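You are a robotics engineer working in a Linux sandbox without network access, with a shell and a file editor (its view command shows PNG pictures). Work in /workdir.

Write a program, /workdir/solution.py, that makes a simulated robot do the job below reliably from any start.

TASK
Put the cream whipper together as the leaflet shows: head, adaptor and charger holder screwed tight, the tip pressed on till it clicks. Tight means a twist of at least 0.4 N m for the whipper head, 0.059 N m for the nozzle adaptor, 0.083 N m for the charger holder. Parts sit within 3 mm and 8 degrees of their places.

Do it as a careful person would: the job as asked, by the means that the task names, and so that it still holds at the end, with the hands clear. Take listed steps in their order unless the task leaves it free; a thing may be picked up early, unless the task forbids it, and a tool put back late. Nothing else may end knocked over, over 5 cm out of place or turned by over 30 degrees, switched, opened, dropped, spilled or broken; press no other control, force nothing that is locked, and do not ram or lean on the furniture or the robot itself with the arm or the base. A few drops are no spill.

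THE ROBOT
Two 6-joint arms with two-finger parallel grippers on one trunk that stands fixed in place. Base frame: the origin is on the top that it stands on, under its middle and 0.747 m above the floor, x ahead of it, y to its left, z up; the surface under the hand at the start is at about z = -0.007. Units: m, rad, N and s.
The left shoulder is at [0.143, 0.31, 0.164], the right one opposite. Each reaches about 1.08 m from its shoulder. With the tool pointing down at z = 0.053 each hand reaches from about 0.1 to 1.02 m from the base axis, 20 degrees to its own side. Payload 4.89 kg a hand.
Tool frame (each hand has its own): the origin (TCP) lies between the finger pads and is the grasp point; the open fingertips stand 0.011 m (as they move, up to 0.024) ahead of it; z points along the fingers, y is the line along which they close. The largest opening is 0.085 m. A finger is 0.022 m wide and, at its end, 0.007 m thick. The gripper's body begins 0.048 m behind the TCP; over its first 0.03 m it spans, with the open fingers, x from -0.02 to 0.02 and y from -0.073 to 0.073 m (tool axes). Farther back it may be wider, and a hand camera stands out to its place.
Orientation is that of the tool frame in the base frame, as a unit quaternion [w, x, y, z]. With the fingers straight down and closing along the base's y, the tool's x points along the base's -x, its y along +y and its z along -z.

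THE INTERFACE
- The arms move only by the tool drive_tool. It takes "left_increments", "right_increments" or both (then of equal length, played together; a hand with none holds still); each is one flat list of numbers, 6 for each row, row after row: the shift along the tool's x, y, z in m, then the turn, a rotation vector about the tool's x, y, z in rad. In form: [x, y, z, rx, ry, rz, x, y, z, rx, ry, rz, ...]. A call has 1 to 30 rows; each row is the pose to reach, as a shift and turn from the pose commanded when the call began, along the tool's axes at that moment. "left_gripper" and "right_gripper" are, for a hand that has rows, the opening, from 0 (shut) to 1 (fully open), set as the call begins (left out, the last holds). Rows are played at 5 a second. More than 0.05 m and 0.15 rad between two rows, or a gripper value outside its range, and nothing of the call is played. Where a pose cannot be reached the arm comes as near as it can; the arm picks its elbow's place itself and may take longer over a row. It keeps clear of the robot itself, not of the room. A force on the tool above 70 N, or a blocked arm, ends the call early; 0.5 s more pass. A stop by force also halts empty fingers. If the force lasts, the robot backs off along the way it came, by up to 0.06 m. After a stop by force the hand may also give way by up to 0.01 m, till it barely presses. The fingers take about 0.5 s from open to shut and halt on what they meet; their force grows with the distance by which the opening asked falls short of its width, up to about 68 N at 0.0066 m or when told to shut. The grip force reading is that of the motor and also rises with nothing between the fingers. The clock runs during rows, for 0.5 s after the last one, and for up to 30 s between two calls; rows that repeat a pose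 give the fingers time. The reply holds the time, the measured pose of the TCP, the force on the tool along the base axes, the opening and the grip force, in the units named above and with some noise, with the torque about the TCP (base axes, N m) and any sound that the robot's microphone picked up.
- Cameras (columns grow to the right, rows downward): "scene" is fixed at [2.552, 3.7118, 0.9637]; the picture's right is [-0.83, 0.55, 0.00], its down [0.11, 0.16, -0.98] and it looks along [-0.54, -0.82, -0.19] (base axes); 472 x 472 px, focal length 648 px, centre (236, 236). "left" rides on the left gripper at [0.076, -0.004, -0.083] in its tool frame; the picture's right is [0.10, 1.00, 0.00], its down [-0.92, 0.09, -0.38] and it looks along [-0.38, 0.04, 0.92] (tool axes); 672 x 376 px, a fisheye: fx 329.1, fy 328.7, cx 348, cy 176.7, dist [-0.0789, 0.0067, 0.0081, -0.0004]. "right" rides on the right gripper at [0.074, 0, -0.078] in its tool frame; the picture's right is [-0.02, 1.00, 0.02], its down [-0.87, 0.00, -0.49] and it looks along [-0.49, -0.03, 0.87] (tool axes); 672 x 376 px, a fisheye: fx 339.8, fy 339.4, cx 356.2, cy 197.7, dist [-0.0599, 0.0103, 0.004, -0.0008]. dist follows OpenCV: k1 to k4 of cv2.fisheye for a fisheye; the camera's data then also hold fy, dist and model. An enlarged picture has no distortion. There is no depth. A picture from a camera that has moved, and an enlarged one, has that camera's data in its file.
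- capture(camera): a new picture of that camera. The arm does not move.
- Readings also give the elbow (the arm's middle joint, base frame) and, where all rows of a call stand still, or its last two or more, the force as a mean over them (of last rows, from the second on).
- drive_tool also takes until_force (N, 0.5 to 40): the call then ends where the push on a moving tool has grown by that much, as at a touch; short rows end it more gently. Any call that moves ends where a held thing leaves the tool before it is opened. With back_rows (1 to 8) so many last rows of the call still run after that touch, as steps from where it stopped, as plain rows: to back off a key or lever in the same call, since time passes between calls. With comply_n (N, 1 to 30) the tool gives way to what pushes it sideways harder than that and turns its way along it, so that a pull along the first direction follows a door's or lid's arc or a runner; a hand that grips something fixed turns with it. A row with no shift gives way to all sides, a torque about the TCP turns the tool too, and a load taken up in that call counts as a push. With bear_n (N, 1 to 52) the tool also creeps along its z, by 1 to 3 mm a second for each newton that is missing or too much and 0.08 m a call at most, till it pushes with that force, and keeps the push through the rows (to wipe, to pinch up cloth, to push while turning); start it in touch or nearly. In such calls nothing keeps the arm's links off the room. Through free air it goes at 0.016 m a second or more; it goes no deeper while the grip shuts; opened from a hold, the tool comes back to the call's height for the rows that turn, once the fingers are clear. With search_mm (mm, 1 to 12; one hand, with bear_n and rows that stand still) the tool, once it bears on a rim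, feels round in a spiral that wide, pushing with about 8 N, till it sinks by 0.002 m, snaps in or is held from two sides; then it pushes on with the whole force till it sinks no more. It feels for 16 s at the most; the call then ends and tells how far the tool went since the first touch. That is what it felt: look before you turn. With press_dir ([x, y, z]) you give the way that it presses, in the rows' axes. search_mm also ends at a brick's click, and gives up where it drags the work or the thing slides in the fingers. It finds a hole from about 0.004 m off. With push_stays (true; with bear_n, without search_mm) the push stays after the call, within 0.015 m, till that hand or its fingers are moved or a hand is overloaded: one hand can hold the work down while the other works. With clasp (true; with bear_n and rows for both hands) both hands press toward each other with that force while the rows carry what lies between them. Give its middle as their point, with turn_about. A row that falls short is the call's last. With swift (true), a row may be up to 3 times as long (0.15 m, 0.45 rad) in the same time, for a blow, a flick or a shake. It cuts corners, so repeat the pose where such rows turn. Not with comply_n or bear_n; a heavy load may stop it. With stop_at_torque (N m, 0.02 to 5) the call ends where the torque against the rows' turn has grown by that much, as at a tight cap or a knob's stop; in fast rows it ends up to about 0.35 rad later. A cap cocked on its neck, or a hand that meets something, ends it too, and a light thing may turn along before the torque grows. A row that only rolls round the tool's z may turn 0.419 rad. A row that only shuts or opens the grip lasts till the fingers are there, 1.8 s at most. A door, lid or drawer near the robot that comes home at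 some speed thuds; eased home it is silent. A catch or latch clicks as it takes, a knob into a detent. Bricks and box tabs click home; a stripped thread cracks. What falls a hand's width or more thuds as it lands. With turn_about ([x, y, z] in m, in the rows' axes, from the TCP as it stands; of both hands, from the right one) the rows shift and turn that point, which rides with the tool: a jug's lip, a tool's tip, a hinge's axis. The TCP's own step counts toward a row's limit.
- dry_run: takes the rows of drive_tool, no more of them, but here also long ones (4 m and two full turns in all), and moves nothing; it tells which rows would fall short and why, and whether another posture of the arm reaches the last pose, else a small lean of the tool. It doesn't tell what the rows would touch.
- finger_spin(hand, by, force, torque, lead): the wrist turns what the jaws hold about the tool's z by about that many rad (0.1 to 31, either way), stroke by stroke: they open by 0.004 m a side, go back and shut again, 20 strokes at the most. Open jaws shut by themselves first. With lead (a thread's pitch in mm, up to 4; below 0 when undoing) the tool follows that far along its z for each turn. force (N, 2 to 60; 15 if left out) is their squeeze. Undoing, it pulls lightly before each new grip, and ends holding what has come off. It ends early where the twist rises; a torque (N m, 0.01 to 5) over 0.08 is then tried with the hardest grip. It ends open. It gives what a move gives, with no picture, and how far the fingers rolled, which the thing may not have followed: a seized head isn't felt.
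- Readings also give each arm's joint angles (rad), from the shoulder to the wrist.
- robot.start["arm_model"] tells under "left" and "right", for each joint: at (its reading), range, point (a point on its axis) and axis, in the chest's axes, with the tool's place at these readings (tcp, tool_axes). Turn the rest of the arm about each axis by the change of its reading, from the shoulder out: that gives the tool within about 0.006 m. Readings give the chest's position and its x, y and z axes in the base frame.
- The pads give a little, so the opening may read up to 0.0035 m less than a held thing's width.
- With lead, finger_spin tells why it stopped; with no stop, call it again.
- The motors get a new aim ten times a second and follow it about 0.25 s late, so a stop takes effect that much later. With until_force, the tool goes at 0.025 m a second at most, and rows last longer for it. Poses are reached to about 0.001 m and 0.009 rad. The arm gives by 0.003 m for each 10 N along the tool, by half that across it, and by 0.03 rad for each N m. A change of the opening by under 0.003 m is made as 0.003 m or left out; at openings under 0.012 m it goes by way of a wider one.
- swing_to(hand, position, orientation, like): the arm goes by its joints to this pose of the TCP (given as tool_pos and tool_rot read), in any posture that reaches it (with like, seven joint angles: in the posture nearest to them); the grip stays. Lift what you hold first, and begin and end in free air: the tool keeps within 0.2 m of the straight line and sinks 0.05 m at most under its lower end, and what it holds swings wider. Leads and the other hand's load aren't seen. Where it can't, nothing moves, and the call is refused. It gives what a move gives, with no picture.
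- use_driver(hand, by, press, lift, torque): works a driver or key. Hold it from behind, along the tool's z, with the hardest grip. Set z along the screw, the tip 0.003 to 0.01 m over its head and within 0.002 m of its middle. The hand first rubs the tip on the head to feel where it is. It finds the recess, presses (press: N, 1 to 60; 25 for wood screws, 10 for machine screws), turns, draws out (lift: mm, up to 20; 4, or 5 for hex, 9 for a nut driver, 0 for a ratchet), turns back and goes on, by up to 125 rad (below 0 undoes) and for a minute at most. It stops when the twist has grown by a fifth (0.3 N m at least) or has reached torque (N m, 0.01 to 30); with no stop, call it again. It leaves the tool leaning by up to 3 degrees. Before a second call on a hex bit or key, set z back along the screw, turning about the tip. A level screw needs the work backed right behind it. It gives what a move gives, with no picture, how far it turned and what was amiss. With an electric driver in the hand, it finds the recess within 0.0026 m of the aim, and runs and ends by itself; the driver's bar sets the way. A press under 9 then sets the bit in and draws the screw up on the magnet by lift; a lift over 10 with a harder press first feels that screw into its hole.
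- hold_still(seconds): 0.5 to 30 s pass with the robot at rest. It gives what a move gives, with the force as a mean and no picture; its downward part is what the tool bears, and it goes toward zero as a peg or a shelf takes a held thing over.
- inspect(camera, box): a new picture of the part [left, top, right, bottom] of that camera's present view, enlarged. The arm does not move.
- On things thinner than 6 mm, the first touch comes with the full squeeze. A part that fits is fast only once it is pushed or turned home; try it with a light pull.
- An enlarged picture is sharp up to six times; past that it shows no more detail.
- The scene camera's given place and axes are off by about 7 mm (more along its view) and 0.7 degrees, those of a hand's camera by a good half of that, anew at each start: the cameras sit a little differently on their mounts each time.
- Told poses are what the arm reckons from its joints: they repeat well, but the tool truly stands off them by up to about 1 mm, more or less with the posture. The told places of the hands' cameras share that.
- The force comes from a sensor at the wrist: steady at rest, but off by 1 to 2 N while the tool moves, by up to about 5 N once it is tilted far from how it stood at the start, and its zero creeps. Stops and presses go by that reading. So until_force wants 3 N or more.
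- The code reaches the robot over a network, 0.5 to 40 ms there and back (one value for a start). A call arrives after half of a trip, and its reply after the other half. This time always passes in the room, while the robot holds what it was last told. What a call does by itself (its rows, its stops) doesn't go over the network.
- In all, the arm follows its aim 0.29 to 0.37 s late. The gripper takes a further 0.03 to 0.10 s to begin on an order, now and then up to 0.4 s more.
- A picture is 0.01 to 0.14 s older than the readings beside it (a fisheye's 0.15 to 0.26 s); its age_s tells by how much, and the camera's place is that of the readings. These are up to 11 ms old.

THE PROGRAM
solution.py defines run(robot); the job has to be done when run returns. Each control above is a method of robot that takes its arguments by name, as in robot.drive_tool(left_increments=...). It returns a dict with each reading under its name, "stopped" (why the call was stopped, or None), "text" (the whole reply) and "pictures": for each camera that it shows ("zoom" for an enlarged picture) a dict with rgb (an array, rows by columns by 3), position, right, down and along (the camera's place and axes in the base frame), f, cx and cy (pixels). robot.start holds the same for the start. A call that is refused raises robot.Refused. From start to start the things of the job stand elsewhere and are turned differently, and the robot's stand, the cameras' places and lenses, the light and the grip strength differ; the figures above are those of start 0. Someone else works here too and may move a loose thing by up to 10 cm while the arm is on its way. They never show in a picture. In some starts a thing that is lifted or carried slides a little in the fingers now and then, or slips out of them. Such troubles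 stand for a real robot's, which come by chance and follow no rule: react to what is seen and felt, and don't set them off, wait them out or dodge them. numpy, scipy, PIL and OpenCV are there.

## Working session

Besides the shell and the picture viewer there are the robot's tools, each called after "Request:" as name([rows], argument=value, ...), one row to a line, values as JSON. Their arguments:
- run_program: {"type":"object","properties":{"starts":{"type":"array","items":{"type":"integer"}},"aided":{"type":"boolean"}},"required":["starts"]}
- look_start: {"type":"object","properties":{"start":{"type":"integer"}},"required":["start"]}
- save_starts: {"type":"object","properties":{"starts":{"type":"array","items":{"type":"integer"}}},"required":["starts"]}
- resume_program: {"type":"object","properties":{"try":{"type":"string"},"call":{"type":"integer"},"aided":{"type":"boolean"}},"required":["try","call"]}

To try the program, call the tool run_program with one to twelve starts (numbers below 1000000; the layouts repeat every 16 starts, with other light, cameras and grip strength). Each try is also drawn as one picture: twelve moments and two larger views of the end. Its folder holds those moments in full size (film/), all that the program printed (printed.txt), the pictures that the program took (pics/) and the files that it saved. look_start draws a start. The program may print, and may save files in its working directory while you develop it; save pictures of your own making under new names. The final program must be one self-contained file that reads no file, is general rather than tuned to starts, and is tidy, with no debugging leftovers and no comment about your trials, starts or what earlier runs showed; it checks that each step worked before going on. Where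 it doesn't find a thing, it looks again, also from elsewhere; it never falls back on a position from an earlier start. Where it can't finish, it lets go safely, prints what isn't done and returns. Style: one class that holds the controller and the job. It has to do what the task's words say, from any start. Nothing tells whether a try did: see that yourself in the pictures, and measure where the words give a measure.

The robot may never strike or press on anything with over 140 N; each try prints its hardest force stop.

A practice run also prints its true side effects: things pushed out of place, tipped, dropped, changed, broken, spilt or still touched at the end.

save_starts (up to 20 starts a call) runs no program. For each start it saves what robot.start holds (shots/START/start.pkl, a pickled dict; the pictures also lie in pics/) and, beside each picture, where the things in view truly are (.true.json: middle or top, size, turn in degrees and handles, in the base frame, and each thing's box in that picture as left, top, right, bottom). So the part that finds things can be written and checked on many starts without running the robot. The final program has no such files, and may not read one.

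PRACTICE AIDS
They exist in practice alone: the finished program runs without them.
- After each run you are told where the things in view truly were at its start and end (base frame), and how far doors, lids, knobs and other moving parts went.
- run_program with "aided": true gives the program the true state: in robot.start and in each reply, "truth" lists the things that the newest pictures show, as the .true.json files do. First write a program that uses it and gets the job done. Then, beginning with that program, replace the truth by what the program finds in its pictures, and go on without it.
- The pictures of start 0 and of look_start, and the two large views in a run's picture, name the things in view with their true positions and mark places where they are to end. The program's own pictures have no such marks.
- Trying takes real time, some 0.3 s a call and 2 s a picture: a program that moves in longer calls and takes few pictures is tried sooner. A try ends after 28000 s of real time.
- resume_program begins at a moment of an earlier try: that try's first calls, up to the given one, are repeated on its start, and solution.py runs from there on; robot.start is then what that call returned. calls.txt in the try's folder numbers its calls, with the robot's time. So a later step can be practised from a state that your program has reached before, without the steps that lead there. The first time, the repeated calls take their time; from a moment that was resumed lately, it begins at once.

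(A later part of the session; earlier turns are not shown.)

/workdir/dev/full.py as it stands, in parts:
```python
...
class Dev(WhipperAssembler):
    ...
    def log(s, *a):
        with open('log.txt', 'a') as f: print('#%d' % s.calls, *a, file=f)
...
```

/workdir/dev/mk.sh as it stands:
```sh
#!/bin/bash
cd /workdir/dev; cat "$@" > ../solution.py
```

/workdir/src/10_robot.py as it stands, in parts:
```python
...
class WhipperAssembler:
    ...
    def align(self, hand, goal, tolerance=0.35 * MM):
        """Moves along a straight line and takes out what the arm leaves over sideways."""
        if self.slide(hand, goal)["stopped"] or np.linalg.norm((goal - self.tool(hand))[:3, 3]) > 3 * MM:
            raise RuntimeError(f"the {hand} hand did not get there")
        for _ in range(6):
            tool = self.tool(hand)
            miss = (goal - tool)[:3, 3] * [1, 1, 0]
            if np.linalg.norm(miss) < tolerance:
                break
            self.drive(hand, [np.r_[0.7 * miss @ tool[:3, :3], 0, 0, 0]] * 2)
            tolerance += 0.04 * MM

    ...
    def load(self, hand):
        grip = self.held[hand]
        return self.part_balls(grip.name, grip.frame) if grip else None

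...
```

Request:
run_program(starts=[176,177,178,179,180,181,182,183,184,185,186,187])

```text
start 176: the program ran to its end; ended at 1308 s after 632 calls; force stops 0; side effects: none; picture: runs/088_start176/film.png
truly, at the start (base frame, m): whipper bottle middle [0.237, 0.254, 0.055], turned 110.0 degrees; head gasket middle [0.381, 0.367, -0.002], turned 44.0 degrees; gas charger middle [0.301, 0.168, 0.024], turned -29.0 degrees; whipper head middle [0.528, 0.337, 0.013], turned 60.0 degrees; nozzle adaptor middle [0.35, 0.117, 0.003], turned -27.0 degrees; charger holder middle [0.402, 0.275, 0.006], turned -10.0 degrees; leaflet middle [0.508, -0.038, 0.13], turned -145.0 degrees
truly, at the end (base frame, m): whipper bottle middle [0.241, -0.001, 0.055], turned 80.0 degrees; valve piston middle [0.255, -0.01, 0.144], turned -97.0 degrees; gas charger middle [0.229, 0.006, 0.161], turned -38.0 degrees; whipper head middle [0.236, -0.012, 0.124], turned 150.0 degrees; nozzle adaptor middle [0.255, -0.009, 0.15], turned 16.0 degrees; charger holder middle [0.228, 0.006, 0.167], turned 91.0 degrees; piping tip middle [0.256, -0.01, 0.179], turned -6.0 degrees
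The whipper is put together.

start 177: the program ran to its end; ended at 1095 s after 563 calls; force stops 0; side effects: none; picture: runs/088_start177/film.png
truly, at the start (base frame, m): whipper bottle middle [0.195, 0.161, 0.063], turned 116.0 degrees; head gasket middle [0.234, 0.067, 0.002], turned -128.0 degrees; valve piston middle [0.311, 0.137, 0.009], turned -35.0 degrees; gas charger middle [0.202, 0.001, 0.03], turned 1.0 degrees; whipper head middle [0.356, 0.236, 0.019], turned 43.0 degrees; nozzle adaptor middle [0.471, 0.062, 0.008], turned 171.0 degrees; charger holder middle [0.459, 0.142, 0.011], turned -126.0 degrees; piping tip middle [0.246, -0.069, 0.006], turned 174.0 degrees; leaflet middle [0.646, 0.035, 0.126], turned -94.0 degrees; grey drying board middle [0.357, -0.152, 0.005], turned -72.0 degrees
truly, at the end (base frame, m): whipper bottle middle [0.451, -0.104, 0.063], turned 152.0 degrees; head gasket middle [0.452, -0.104, 0.127], turned -97.0 degrees; valve piston middle [0.462, -0.091, 0.158], turned -62.0 degrees; gas charger middle [0.441, -0.116, 0.176], turned 82.0 degrees; whipper head middle [0.461, -0.112, 0.137], turned -129.0 degrees; nozzle adaptor middle [0.462, -0.09, 0.164], turned -123.0 degrees; charger holder middle [0.441, -0.116, 0.182], turned -106.0 degrees; piping tip middle [0.462, -0.09, 0.195], turned 55.0 degrees
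The whipper is put together.

start 178: the program ran to its end; ended at 1270 s after 658 calls; force stops 0; side effects: none; picture: runs/088_start178/film.png
truly, at the start (base frame, m): whipper bottle middle [0.174, -0.05, 0.055], turned 169.0 degrees; head gasket middle [0.218, 0.086, -0.001], turned 171.0 degrees; valve piston middle [0.472, 0.073, 0.005], turned -18.0 degrees; gas charger middle [0.291, 0.095, 0.024], turned -32.0 degrees; whipper head middle [0.392, 0.113, 0.014], turned -67.0 degrees; nozzle adaptor middle [0.106, 0.025, 0.003], turned -166.0 degrees; charger holder middle [0.251, 0.317, 0.006], turned 2.0 degrees; piping tip middle [0.243, -0.054, 0.002], turned 50.0 degrees; leaflet middle [0.616, 0.045, 0.135], turned -85.0 degrees; grey drying board middle [0.341, -0.067, 0.001], turned -56.0 degrees
truly, at the end (base frame, m): whipper bottle middle [0.38, -0.209, 0.055], turned 143.0 degrees; head gasket middle [0.381, -0.21, 0.114], turned 159.0 degrees; valve piston middle [0.383, -0.225, 0.144], turned -69.0 degrees; gas charger middle [0.378, -0.194, 0.161], turned -61.0 degrees; whipper head middle [0.369, -0.211, 0.124], turned 100.0 degrees; nozzle adaptor middle [0.383, -0.225, 0.149], turned -39.0 degrees; charger holder middle [0.378, -0.194, 0.166], turned -160.0 degrees; piping tip middle [0.383, -0.225, 0.179], turned -66.0 degrees
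The whipper is put together.

start 179: the program ran to its end; ended at 1373 s after 721 calls; force stops 0; side effects: none; picture: runs/088_start179/film.png
truly, at the start (base frame, m): whipper bottle middle [0.232, -0.325, 0.061], turned -85.0 degrees; head gasket middle [0.225, 0.058, 0.004], turned 64.0 degrees; valve piston middle [0.59, -0.388, 0.01], turned 132.0 degrees; gas charger middle [0.372, -0.143, 0.03], turned -156.0 degrees; whipper head middle [0.141, -0.187, 0.019], turned -71.0 degrees; nozzle adaptor middle [0.327, -0.203, 0.009], turned -111.0 degrees; charger holder middle [0.236, -0.103, 0.012], turned -125.0 degrees; piping tip middle [0.315, -0.3, 0.007], turned -33.0 degrees; leaflet middle [0.584, -0.06, 0.136], turned -51.0 degrees; grey drying board middle [0.492, -0.38, 0.027], turned -53.0 degrees
truly, at the end (base frame, m): whipper bottle middle [0.344, 0.141, 0.061], turned -88.0 degrees; head gasket middle [0.345, 0.142, 0.12], turned 28.0 degrees; valve piston middle [0.339, 0.156, 0.15], turned 171.0 degrees; gas charger middle [0.348, 0.127, 0.167], turned -75.0 degrees; whipper head middle [0.355, 0.145, 0.13], turned -72.0 degrees; nozzle adaptor middle [0.339, 0.157, 0.155], turned 62.0 degrees; charger holder middle [0.349, 0.127, 0.172], turned 123.0 degrees; piping tip middle [0.339, 0.157, 0.185], turned 26.0 degrees
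The whipper is put together.

start 180: the program ran to its end; ended at 1106 s after 543 calls; force stops 0; side effects: none; picture: runs/088_start180/film.png
truly, at the start (base frame, m): whipper bottle middle [0.486, 0.048, 0.059], turned -116.0 degrees; head gasket middle [0.139, -0.089, 0.003], turned 52.0 degrees; valve piston middle [0.223, -0.036, 0.009], turned -76.0 degrees; gas charger middle [0.336, 0.076, 0.029], turned 50.0 degrees; whipper head middle [0.286, 0.154, 0.018], turned -163.0 degrees; nozzle adaptor middle [0.14, -0.265, 0.008], turned -116.0 degrees; charger holder middle [0.429, 0.273, 0.01], turned 47.0 degrees; piping tip middle [0.364, 0.136, 0.006], turned 10.0 degrees; leaflet middle [0.668, 0.091, 0.128], turned -86.0 degrees; grey drying board middle [0.286, -0.143, 0.006], turned -37.0 degrees
truly, at the end (base frame, m): whipper bottle middle [0.204, 0.036, 0.059], turned -148.0 degrees; head gasket middle [0.204, 0.036, 0.119], turned 15.0 degrees; valve piston middle [0.195, 0.022, 0.148], turned -74.0 degrees; gas charger middle [0.213, 0.048, 0.165], turned 53.0 degrees; whipper head middle [0.195, 0.042, 0.128], turned 55.0 degrees; nozzle adaptor middle [0.195, 0.023, 0.154], turned 37.0 degrees; charger holder middle [0.213, 0.048, 0.171], turned -47.0 degrees; piping tip middle [0.195, 0.022, 0.183], turned -120.0 degrees
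The whipper is put together.

start 181: the program ran to its end; ended at 1121 s after 587 calls; force stops 0; side effects: none; picture: runs/088_start181/film.png
truly, at the start (base frame, m): whipper bottle middle [0.548, -0.268, 0.059], turned -92.0 degrees; head gasket middle [0.231, -0.352, 0.0], turned 62.0 degrees; valve piston middle [0.274, -0.379, 0.007], turned 133.0 degrees; gas charger middle [0.414, -0.123, 0.027], turned -141.0 degrees; whipper head middle [0.231, -0.148, 0.016], turned 24.0 degrees; nozzle adaptor middle [0.133, -0.033, 0.006], turned 37.0 degrees; charger holder middle [0.335, -0.193, 0.008], turned -178.0 degrees; piping tip middle [0.17, -0.252, 0.004], turned 17.0 degrees; leaflet middle [0.527, 0.043, 0.132], turned -32.0 degrees; grey drying board middle [0.451, -0.396, 0.003], turned -17.0 degrees
truly, at the end (base frame, m): whipper bottle middle [0.201, 0.037, 0.059], turned -55.0 degrees; head gasket middle [0.201, 0.037, 0.121], turned 91.0 degrees; valve piston middle [0.2, 0.02, 0.152], turned -160.0 degrees; gas charger middle [0.202, 0.052, 0.169], turned -87.0 degrees; whipper head middle [0.189, 0.037, 0.131], turned 86.0 degrees; nozzle adaptor middle [0.2, 0.02, 0.157], turned 35.0 degrees; charger holder middle [0.202, 0.052, 0.175], turned 37.0 degrees; piping tip middle [0.2, 0.02, 0.188], turned -62.0 degrees
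The whipper is put together.

start 182: the program ran to its end; ended at 1249 s after 650 calls; force stops 0; side effects: none; picture: runs/088_start182/film.png
truly, at the start (base frame, m): whipper bottle middle [0.199, -0.382, 0.06], turned 19.0 degrees; head gasket middle [0.369, -0.323, 0.0], turned 32.0 degrees; valve piston middle [0.216, -0.235, 0.007], turned -161.0 degrees; gas charger middle [0.309, -0.434, 0.028], turned 39.0 degrees; whipper head middle [0.267, -0.066, 0.016], turned -20.0 degrees; nozzle adaptor middle [0.342, -0.248, 0.006], turned -34.0 degrees; charger holder middle [0.404, -0.231, 0.009], turned 143.0 degrees; piping tip middle [0.239, -0.322, 0.004], turned 95.0 degrees; grey drying board middle [0.521, -0.436, 0.003], turned -88.0 degrees; leaflet middle [0.637, -0.155, 0.119], turned -65.0 degrees
truly, at the end (base frame, m): whipper bottle middle [0.347, 0.039, 0.06], turned 38.0 degrees; head gasket middle [0.347, 0.039, 0.123], turned 134.0 degrees; valve piston middle [0.364, 0.036, 0.154], turned -140.0 degrees; gas charger middle [0.332, 0.043, 0.172], turned 80.0 degrees; whipper head middle [0.345, 0.027, 0.133], turned 168.0 degrees; nozzle adaptor middle [0.364, 0.035, 0.16], turned 59.0 degrees; charger holder middle [0.332, 0.042, 0.178], turned 40.0 degrees; piping tip middle [0.364, 0.035, 0.191], turned -43.0 degrees
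The whipper is put together.

start 183: the program ran to its end; ended at 2364 s after 1561 calls; force stops 0; side effects: none; picture: runs/088_start183/film.png
truly, at the start (base frame, m): whipper bottle middle [0.231, -0.258, 0.063], turned -58.0 degrees; head gasket middle [0.349, -0.381, 0.004], turned -174.0 degrees; valve piston middle [0.402, -0.291, 0.01], turned -25.0 degrees; gas charger middle [0.325, -0.2, 0.031], turned 157.0 degrees; whipper head middle [0.235, -0.118, 0.019], turned -47.0 degrees; nozzle adaptor middle [0.417, -0.489, 0.009], turned -105.0 degrees; charger holder middle [0.106, -0.14, 0.012], turned 107.0 degrees; piping tip middle [0.374, -0.262, 0.007], turned -119.0 degrees; leaflet middle [0.537, 0.004, 0.132], turned -46.0 degrees
truly, at the end (base frame, m): whipper bottle middle [0.2, 0.038, 0.063], turned -83.0 degrees; head gasket middle [0.2, 0.038, 0.126], turned -134.0 degrees; valve piston middle [0.192, 0.023, 0.157], turned -19.0 degrees; gas charger middle [0.208, 0.051, 0.175], turned -154.0 degrees; whipper head middle [0.189, 0.044, 0.136], turned 60.0 degrees; nozzle adaptor middle [0.191, 0.023, 0.163], turned 95.0 degrees; charger holder middle [0.207, 0.052, 0.181], turned 16.0 degrees; piping tip middle [0.191, 0.023, 0.193], turned -139.0 degrees
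The whipper is put together.

start 184: the program ran to its end; ended at 1180 s after 586 calls; force stops 0; side effects: none; picture: runs/088_start184/film.png
truly, at the start (base frame, m): whipper bottle middle [0.396, 0.245, 0.061], turned 3.0 degrees; head gasket middle [0.269, 0.161, 0.001], turned 62.0 degrees; valve piston middle [0.428, 0.169, 0.008], turned 143.0 degrees; gas charger middle [0.316, 0.138, 0.028], turned 84.0 degrees; whipper head middle [0.153, 0.007, 0.017], turned -73.0 degrees; nozzle adaptor middle [0.352, 0.158, 0.006], turned 72.0 degrees; charger holder middle [0.065, 0.104, 0.009], turned 92.0 degrees; piping tip middle [0.182, 0.204, 0.004], turned -178.0 degrees; grey drying board middle [0.34, -0.039, 0.004], turned -133.0 degrees; leaflet middle [0.607, 0.249, 0.122], turned -84.0 degrees
truly, at the end (base frame, m): whipper bottle middle [0.447, -0.07, 0.061], turned -70.0 degrees; valve piston middle [0.431, -0.069, 0.156], turned 114.0 degrees; gas charger middle [0.463, -0.071, 0.174], turned 97.0 degrees; whipper head middle [0.448, -0.058, 0.134], turned -4.0 degrees; nozzle adaptor middle [0.43, -0.069, 0.162], turned 94.0 degrees; charger holder middle [0.463, -0.071, 0.18], turned -175.0 degrees; piping tip middle [0.43, -0.069, 0.193], turned 160.0 degrees
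The whipper is put together.

start 185: the program ran to its end; ended at 1147 s after 630 calls; force stops 0; side effects: none; picture: runs/088_start185/film.png
truly, at the start (base frame, m): whipper bottle middle [0.316, -0.28, 0.059], turned -36.0 degrees; head gasket middle [0.128, -0.074, 0.002], turned -95.0 degrees; valve piston middle [0.283, -0.209, 0.008], turned 10.0 degrees; gas charger middle [0.573, -0.317, 0.028], turned 153.0 degrees; whipper head middle [0.228, -0.192, 0.017], turned -52.0 degrees; nozzle adaptor middle [0.337, -0.514, 0.007], turned -84.0 degrees; charger holder middle [0.364, -0.104, 0.01], turned 106.0 degrees; piping tip middle [0.269, -0.133, 0.005], turned 95.0 degrees; leaflet middle [0.499, -0.031, 0.131], turned -46.0 degrees; grey drying board middle [0.412, -0.472, 0.005], turned -45.0 degrees
truly, at the end (base frame, m): whipper bottle middle [0.201, 0.037, 0.059], turned -52.0 degrees; head gasket middle [0.201, 0.037, 0.118], turned -122.0 degrees; valve piston middle [0.213, 0.047, 0.147], turned 87.0 degrees; gas charger middle [0.19, 0.027, 0.164], turned -153.0 degrees; whipper head middle [0.209, 0.028, 0.127], turned -138.0 degrees; nozzle adaptor middle [0.213, 0.047, 0.153], turned -118.0 degrees; charger holder middle [0.19, 0.027, 0.17], turned -28.0 degrees; piping tip middle [0.213, 0.047, 0.182], turned -10.0 degrees
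The whipper is put together.

start 186: the program ran to its end; ended at 1207 s after 609 calls; force stops 0; side effects: none; picture: runs/088_start186/film.png
truly, at the start (base frame, m): whipper bottle middle [0.318, -0.26, 0.059], turned -171.0 degrees; head gasket middle [0.12, -0.099, 0.001], turned -61.0 degrees; valve piston middle [0.31, -0.411, 0.007], turned 106.0 degrees; gas charger middle [0.405, -0.499, 0.027], turned -178.0 degrees; whipper head middle [0.161, -0.247, 0.016], turned 75.0 degrees; nozzle adaptor middle [0.045, -0.147, 0.006], turned 97.0 degrees; charger holder middle [0.312, -0.11, 0.009], turned -76.0 degrees; piping tip middle [0.354, -0.495, 0.004], turned 161.0 degrees; leaflet middle [0.55, -0.105, 0.124], turned -62.0 degrees; grey drying board middle [0.363, -0.359, 0.004], turned -13.0 degrees
truly, at the end (base frame, m): whipper bottle middle [0.204, 0.033, 0.059], turned -112.0 degrees; head gasket middle [0.205, 0.033, 0.12], turned -108.0 degrees; gas charger middle [0.217, 0.042, 0.168], turned -96.0 degrees; whipper head middle [0.197, 0.043, 0.13], turned 36.0 degrees; nozzle adaptor middle [0.191, 0.023, 0.157], turned -30.0 degrees; charger holder middle [0.217, 0.042, 0.174], turned -56.0 degrees; piping tip middle [0.191, 0.023, 0.187], turned -140.0 degrees
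The whipper is put together.

start 187: the program ran to its end; ended at 1224 s after 663 calls; force stops 0; side effects: none; picture: runs/088_start187/film.png
truly, at the start (base frame, m): whipper bottle middle [0.381, -0.519, 0.063], turned 163.0 degrees; head gasket middle [0.138, -0.193, 0.004], turned 2.0 degrees; valve piston middle [0.244, -0.372, 0.01], turned 175.0 degrees; gas charger middle [0.259, -0.31, 0.031], turned 62.0 degrees; whipper head middle [0.33, -0.274, 0.02], turned -19.0 degrees; nozzle adaptor middle [0.597, -0.329, 0.009], turned 172.0 degrees; charger holder middle [0.28, -0.144, 0.012], turned 22.0 degrees; piping tip middle [0.52, -0.273, 0.007], turned -26.0 degrees; leaflet middle [0.532, -0.011, 0.125], turned -52.0 degrees
truly, at the end (base frame, m): whipper bottle middle [0.201, 0.036, 0.063], turned -113.0 degrees; head gasket middle [0.201, 0.037, 0.125], turned 72.0 degrees; valve piston middle [0.195, 0.021, 0.157], turned 176.0 degrees; gas charger middle [0.207, 0.051, 0.174], turned 135.0 degrees; whipper head middle [0.19, 0.04, 0.135], turned 69.0 degrees; nozzle adaptor middle [0.195, 0.02, 0.162], turned 9.0 degrees; charger holder middle [0.207, 0.051, 0.18], turned 146.0 degrees; piping tip middle [0.195, 0.02, 0.193], turned -140.0 degrees
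The whipper is put together.
```

```bash
cd /workdir; for s in $(seq 176 187); do echo "=== $s"; grep -h "SETBACK\|WORKED\|HOME\|leant\|TWIST\|thud\|crack\|snap\|click" runs/088_start$s/log.txt | sed -E 's/ +\. [LR] //; s/\(-?[0-9.]+ -?[0-9.]+ -?[0-9.]+\) F.*//; s/(TWIST [a-z]+ [0-9.-]+).*/\1/; s/(WORKED [0-9]+ grip [0-9.]+).*/\1/; s/RuntimeError//; s/<add<persist//' | cut -c1-130 | tr '\n' ';'; echo; done; ls runs/088_start176 | grep -v pkl
```

```text
=== 176
#230 HOME gasket (0.4) ;#322 TWIST head 0.98;#334 HOME head (-0.2) ;#399 HOME piston (-0.5) ;#439 TWIST adaptor 0.30;#445 HOME adaptor (0.2) ;#481 HOME charger (0.6) ;#535 TWIST holder 0.25;#568 WORKED 14 grip 73.8;#586 TWIST holder 0.24;#591 HOME holder (0.2) ;#617{'bear_n': 26} ['heard: snap'] ;#625 HOME tip (0.8) ;
=== 177
#177 HOME gasket (-0.3) ;#258 TWIST head 0.89;#270 HOME head (-1.4) ;#307 HOME piston (-0.1) ;#355 TWIST adaptor 0.27;#360 HOME adaptor (0.3) ;#396 HOME charger (0.7) ;#445 TWIST holder 0.24;#478 WORKED 15 grip 49.2;#506 TWIST holder 0.32;#511 HOME holder (0.1) ;#555{'bear_n': 50} ['heard: snap'] ;#556 HOME tip (-0.3) ;
=== 178
#186 HOME gasket (0.2) ;#278 TWIST head 0.83;#290 HOME head (-1.0) ;#328 HOME piston (-0.3) ;#371 TWIST adaptor 0.22;#376 HOME adaptor (0.2) ;#408 HOME charger (0.6) ;#469 TWIST holder 0.22;#563 WORKED 45 grip 41.7;#582 TWIST holder 0.38;#587 HOME holder (0.3) ;#643{'bear_n': 26} ['heard: snap'] ;#651 HOME tip (0.7) ;
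=== 179
#119 !! SETBACK ('the bottle has left the fingers') measure_grip<take<relocate<arrange;#219 HOME gasket (-0.3) ;#352 TWIST head 1.13;#365 HOME head (-1.1) ;#401 HOME piston (-0.7) ;#454 TWIST adaptor 0.19;#459 HOME adaptor (0.1) ;#491 HOME charger (0.4) ;#544 TWIST holder 0.19;#591 WORKED 20 grip 68.9;#614 TWIST holder 0.33;#619 HOME holder (-0.1) ;#711{'bear_n': 32} ['heard: snap'] ;#712 HOME tip (-0.4) ;
=== 180
#182 HOME gasket (0.6) ;#282 TWIST head 1.15;#294 HOME head (-0.2) ;#330 HOME piston (-0.7) ;#382 TWIST adaptor 0.26;#387 HOME adaptor (0.2) ;#419 HOME charger (0.6) ;#470 TWIST holder 0.41;#475 HOME holder (0.0) ;#526{'bear_n': 26} ['heard: snap'] ;#534 HOME tip (0.6) ;
=== 181
#214 HOME gasket (0.4) ;#309 TWIST head 0.94;#321 HOME head (0.0) ;#355 HOME piston (-0.0) ;#400 TWIST adaptor 0.34;#406 HOME adaptor (0.9) ;#443 HOME charger (1.1) ;#495 TWIST holder 0.24;#523 WORKED 12 grip 44.0;#539 TWIST holder 0.32;#544 HOME holder (0.3) ;#570{'bear_n': 26} ['heard: snap'] ;#579 HOME tip (1.0) ;
=== 182
#186 HOME gasket (1.0) ;#277 TWIST head 0.86;#289 HOME head (-0.2) ;#324 HOME piston (-0.2) ;#372 TWIST adaptor 0.17;#377 HOME adaptor (0.4) ;#415 HOME charger (1.0) ;#466 TWIST holder 0.19;#557 WORKED 42 grip 49.0;#578 TWIST holder 0.22;#583 HOME holder (0.4) ;#642{'bear_n': 50} ['heard: snap'] ;#643 HOME tip (0.4) ;
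=== 183
#187 HOME gasket (0.1) ;#288 TWIST head 0.86;#300 HOME head (-1.0) ;#334 HOME piston (-0.4) ;#390 TWIST adaptor 0.16;#396 HOME adaptor (0.4) ;#428 HOME charger (0.7) ;#483 TWIST holder 0.21;#1413 WORKED 501 grip 27.8;#1433 TWIST holder 0.23;#1438 HOME holder (5.8) ;#1438 !! SETBACK ('the holder is not home') fasten;#1464 TWIST holder 0.26;#1490 WORKED 10 grip 27.8;#1512 TWIST holder 0.21;#1520 HOME holder (0.1) ;#1546{'bear_n': 26} ['heard: snap'] ;#1554 HOME tip (0.6) ;
=== 184
#206 HOME gasket (0.9) ;#302 TWIST head 1.06;#314 HOME head (0.2) ;#350 HOME piston (-0.7) ;#443 TWIST adaptor 0.31;#448 HOME adaptor (-0.2) ;#483 HOME charger (0.1) ;#538 TWIST holder 0.41;#543 HOME holder (-0.6) ;#569{'bear_n': 26} ['heard: snap'] ;#578 HOME tip (0.1) ;
=== 185
#185 HOME gasket (1.1) ;#264 TWIST head 1.01;#276 HOME head (-0.4) ;#310 HOME piston (0.1) ;#360 TWIST adaptor 0.31;#366 HOME adaptor (0.7) ;#400 HOME charger (1.1) ;#491 TWIST holder 0.20;#553 WORKED 26 grip 74.2;#578 TWIST holder 0.55;#583 HOME holder (0.5) ;#614{'until_force': 4} ['the right wrist leant on something, up to 4 N', 'stopped in row 5 (right hand): the force on the tool cha;#615{'bear_n': 26} ['the right wrist leant on something, up to 7 N', 'heard: snap'] ;#623 HOME tip (1.2) ;
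=== 186
#186 HOME gasket (0.2) ;#312 TWIST head 0.81;#324 HOME head (-0.8) ;#364 HOME piston (-0.3) ;#414 TWIST adaptor 0.21;#419 HOME adaptor (0.6) ;#456 HOME charger (1.0) ;#508 TWIST holder 0.21;#539 WORKED 12 grip 75.8;#561 TWIST holder 0.29;#566 HOME holder (-0.0) ;#601{'bear_n': 32} ['heard: snap'] ;#602 HOME tip (0.3) ;
=== 187
#208 HOME gasket (-0.1) ;#295 TWIST head 0.85;#307 HOME head (-1.2) ;#342 HOME piston (-0.3) ;#393 TWIST adaptor 0.27;#398 HOME adaptor (0.2) ;#437 HOME charger (0.4) ;#512 TWIST holder 0.29;#589 WORKED 35 grip 34.8;#609 TWIST holder 0.21;#614 HOME holder (-0.2) ;#646{'bear_n': 26} ['heard: snap'] ;#654 HOME tip (-0.1) ;
calls.txt
film
film.png
log.txt
pics
printed.txt
solution.py
```

View /workdir/runs/088_start183/film.png

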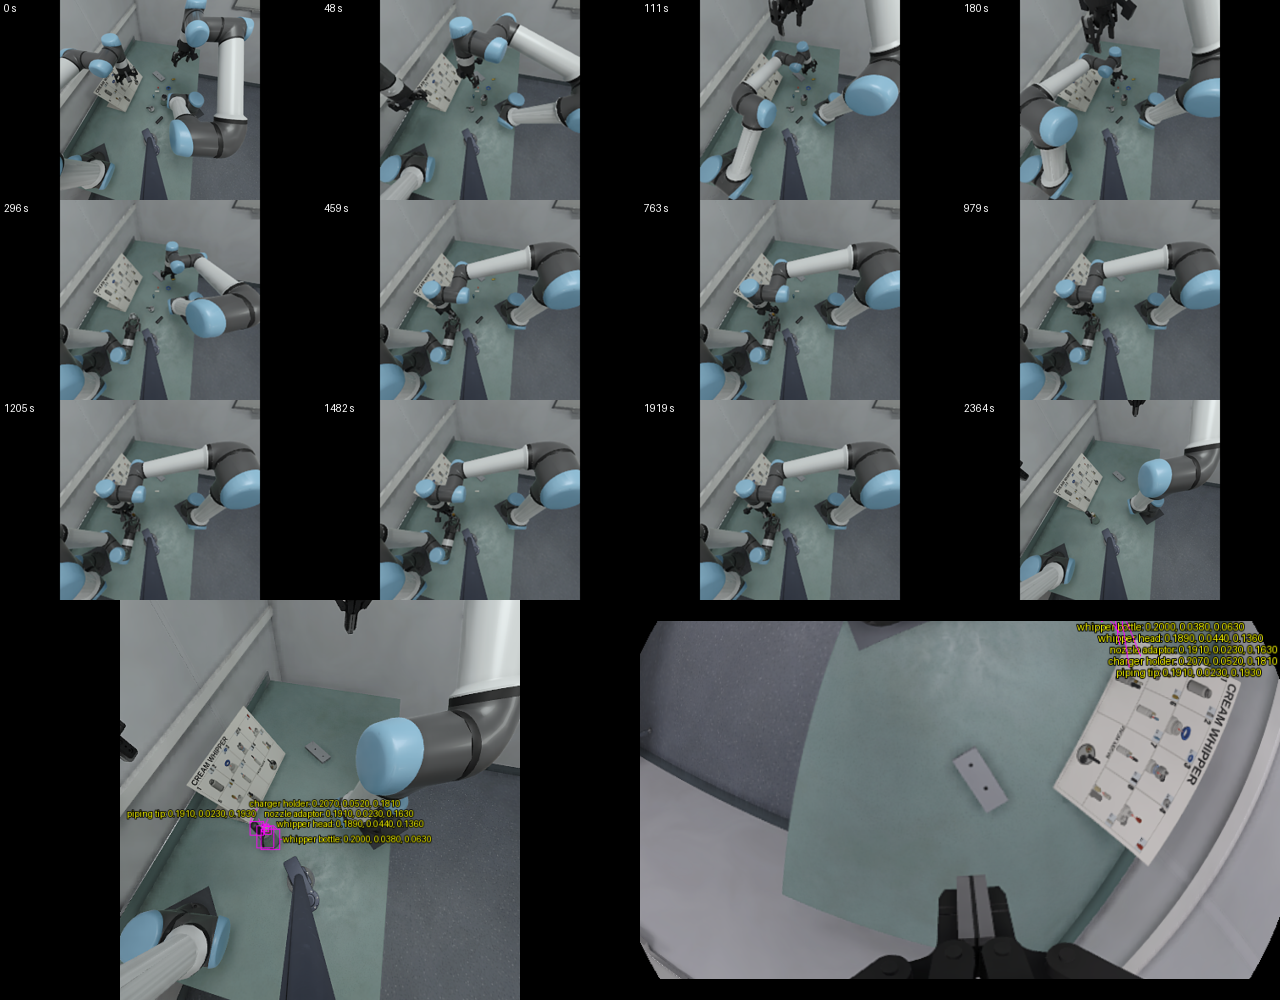

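```bash
cd /workdir/dev && cat > v7.py <<'P'
import glob,pickle,re,numpy as np
for st in (161,163,167,169,170,171,172,173,174,175):
    run=f'085_start{st}'; L=open(f'/workdir/runs/{run}/log.txt').read()
    done={n:int(c) for c,n in re.findall(r'#(\d+) ===== add (\w+) True',L)}
    out={k:[] for k in ('head','adaptor','holder')}
    for f in sorted(glob.glob(f'/workdir/runs/{run}/p*_x_*.pkl')):
        p=pickle.load(open(f,'rb')); t=p['truth']
        for n,b in (('head','bottle'),('adaptor','head'),('holder','head')):
            if p['calls']>=done.get(n,1e9): out[n].append(float((t[n]['yaw']-t[b]['yaw'])%360))
    print(st,out)
P
python3 v7.py; sed -n '/^#5[89][0-9] /,/^#623/p' ../runs/088_start185/log.txt | cut -c1-260
```

```text
161 {'head': [75.0, 75.0, 72.0, 72.0, 69.0, 69.0], 'adaptor': [117.0, 117.0, 116.0, 116.0], 'holder': [3.0, 3.0]}
163 {'head': [293.0, 293.0, 290.0, 290.0, 286.0, 286.0], 'adaptor': [200.0, 200.0, 199.0, 200.0], 'holder': [213.0, 213.0]}
167 {'head': [123.0, 123.0, 121.0, 121.0, 117.0, 118.0], 'adaptor': [29.0, 29.0, 30.0, 29.0], 'holder': [315.0, 314.0]}
169 {'head': [311.0, 311.0, 308.0, 308.0, 306.0, 306.0], 'adaptor': [263.0, 263.0, 262.0, 263.0], 'holder': [52.0, 53.0]}
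170 {'head': [151.0, 151.0, 148.0, 148.0, 145.0, 145.0], 'adaptor': [298.0, 298.0, 298.0, 299.0], 'holder': [294.0, 295.0]}
171 {'head': [187.0, 186.0, 185.0, 185.0, 183.0, 183.0], 'adaptor': [47.0, 47.0, 46.0, 46.0], 'holder': [138.0, 138.0]}
172 {'head': [171.0, 171.0, 169.0, 169.0, 166.0, 166.0], 'adaptor': [222.0, 222.0, 222.0, 224.0], 'holder': [280.0, 280.0]}
173 {'head': [180.0, 181.0, 179.0, 178.0, 177.0, 176.0, 176.0, 177.0], 'adaptor': [30.0, 31.0, 30.0, 30.0, 31.0, 30.0], 'holder': [12.0, 13.0, 13.0, 12.0]}
174 {'head': [31.0, 31.0, 30.0, 30.0, 27.0, 27.0], 'adaptor': [326.0, 325.0, 325.0, 325.0], 'holder': [292.0, 292.0]}
175 {'head': [16.0, 16.0, 14.0, 14.0, 14.0, 14.0, 14.0, 15.0, 15.0], 'adaptor': [130.0, 130.0, 130.0, 130.0, 131.0, 130.0, 130.0], 'holder': [70.0, 70.0, 70.0, 70.0, 70.0]}
#582    . R {'until_force': 4} ['stopped in row 7 (right hand): the force on the tool changed by as much as was asked'] (191.5 26.9 229.7) F [0.4, -0.6, 1.1] M [0.1, 0.08, 0.01] w 0.0
#583 HOME holder (0.5) 
#583 ===== add holder True sim 1072s real 2118s
#590 measure head [0.31, 0.11, 0.31] (-2.0 0.5 0.0) 
#590 TAKE right tip lean -15 to axis 75
#595 sight right tip [0.48] (-0.2 -0.1 0.0) 
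#598    . R {'until_force': 6} [] (270.7 -149.8 26.0) F [1.2, 0.1, 0.7] M [-0.04, 0.18, 0.03] w 0.0283
#599    . R {'right_gripper': 0.0} [] (270.7 -149.8 26.1) F [1.3, -0.1, 1.1] M [-0.01, 0.18, 0.04] w 0.0156
#602 grip tip [0.38, 0.39] (-0.8 -0.1 0.3) 0.4deg 
#606 grip tip [0.3, 0.3] (-0.4 0.0 0.4) 0.3deg 
#614    . R {'until_force': 4} ['the right wrist leant on something, up to 4 N', 'stopped in row 5 (right hand): the force on the tool changed by as much as was asked'] (234.1 43.5 205.5) F [0.1, 0.5, -4.3] M [-0.16, -0.13, 0.06] w 0.0156
#615    . R {'bear_n': 26} ['the right wrist leant on something, up to 7 N', 'heard: snap'] (234.5 43.8 198.6) F [2.7, 1.9, 23.1] M [-0.07, 0.27, 0.09] w 0.0156
#615 foot tip (-0.8 1.3 -5.0)
#615 foot tip (-0.8 1.3 -5.0)
#618    . R {'right_gripper': 0.0} [] (234.2 43.5 243.4) F [0.9, 0.4, -0.1] M [-0.12, 0.03, 0.05] w 0.0
#622    . R {'until_force': 4} ['stopped in row 7 (right hand): the force on the tool changed by as much as was asked'] (213.8 47.8 226.1) F [0.4, -0.2, 1.3] M [0.05, 0.09, -0.01] w 0.0
#623 HOME tip (1.2) 
```

```bash
cd /workdir; wc -l src/*.py; ls dev; ls runs | tail -20; cat dev/f.sh
```

```text
   156 src/00_head.py
   439 src/10_robot.py
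   277 src/20_vision.py
   345 src/30_find.py
   308 src/40_handle.py
   374 src/45_act.py
   167 src/50_job.py
  2066 total
base.py
bench.py
bench.sh
cal0.py
cm.py
cmpz.py
col.py
devmix.py
e1.py
e10.py
e11.py
e12.py
e13.py
e14.py
e15.py
e16.py
e17.py
e18.py
e19.py
e2.py
e20.py
e21.py
e3.py
e4.py
e5.py
e6.py
e7.py
e8.py
e9.py
ed.py
exp.py
f.sh
fake.py
fing.py
fk.sh
fr.sh
full.py
h1.py
h10.py
h11.py
h12.py
h13.py
h14.py
h15.py
h16.py
h2.py
h3.py
h4.py
h5.py
h6.py
h7.py
h8.py
h9.py
hc.py
hm.py
hw.py
k1.py
k2.py
kit.py
mk.sh
mont.py
mos.py
off.py
p1.py
p2.py
plot.py
pr.sh
queue
rect.py
rect2.py
show.py
sv.py
t1.py
t10.py
t11.py
t2.py
t3.py
t4.py
t5.py
t6.py
t7.py
t8.py
t9.py
top.py
v1.py
v2.py
v3.py
v4.py
v5.py
v6.py
v7.py
worlds.py
x.sh
x1.py
xr.sh
085_start171
085_start172
085_start173
085_start174
085_start175
086_start175
087_start175
088_start176
088_start177
088_start178
088_start179
088_start180
088_start181
088_start182
088_start183
088_start184
088_start185
088_start186
088_start187
cmp
#!/bin/bash
cd /workdir/dev; ./mk.sh ../src/[0-5]*.py full.py "$@"; python3 -m py_compile ../solution.py; python3 -m pyflakes ../solution.py 2>/dev/null
```

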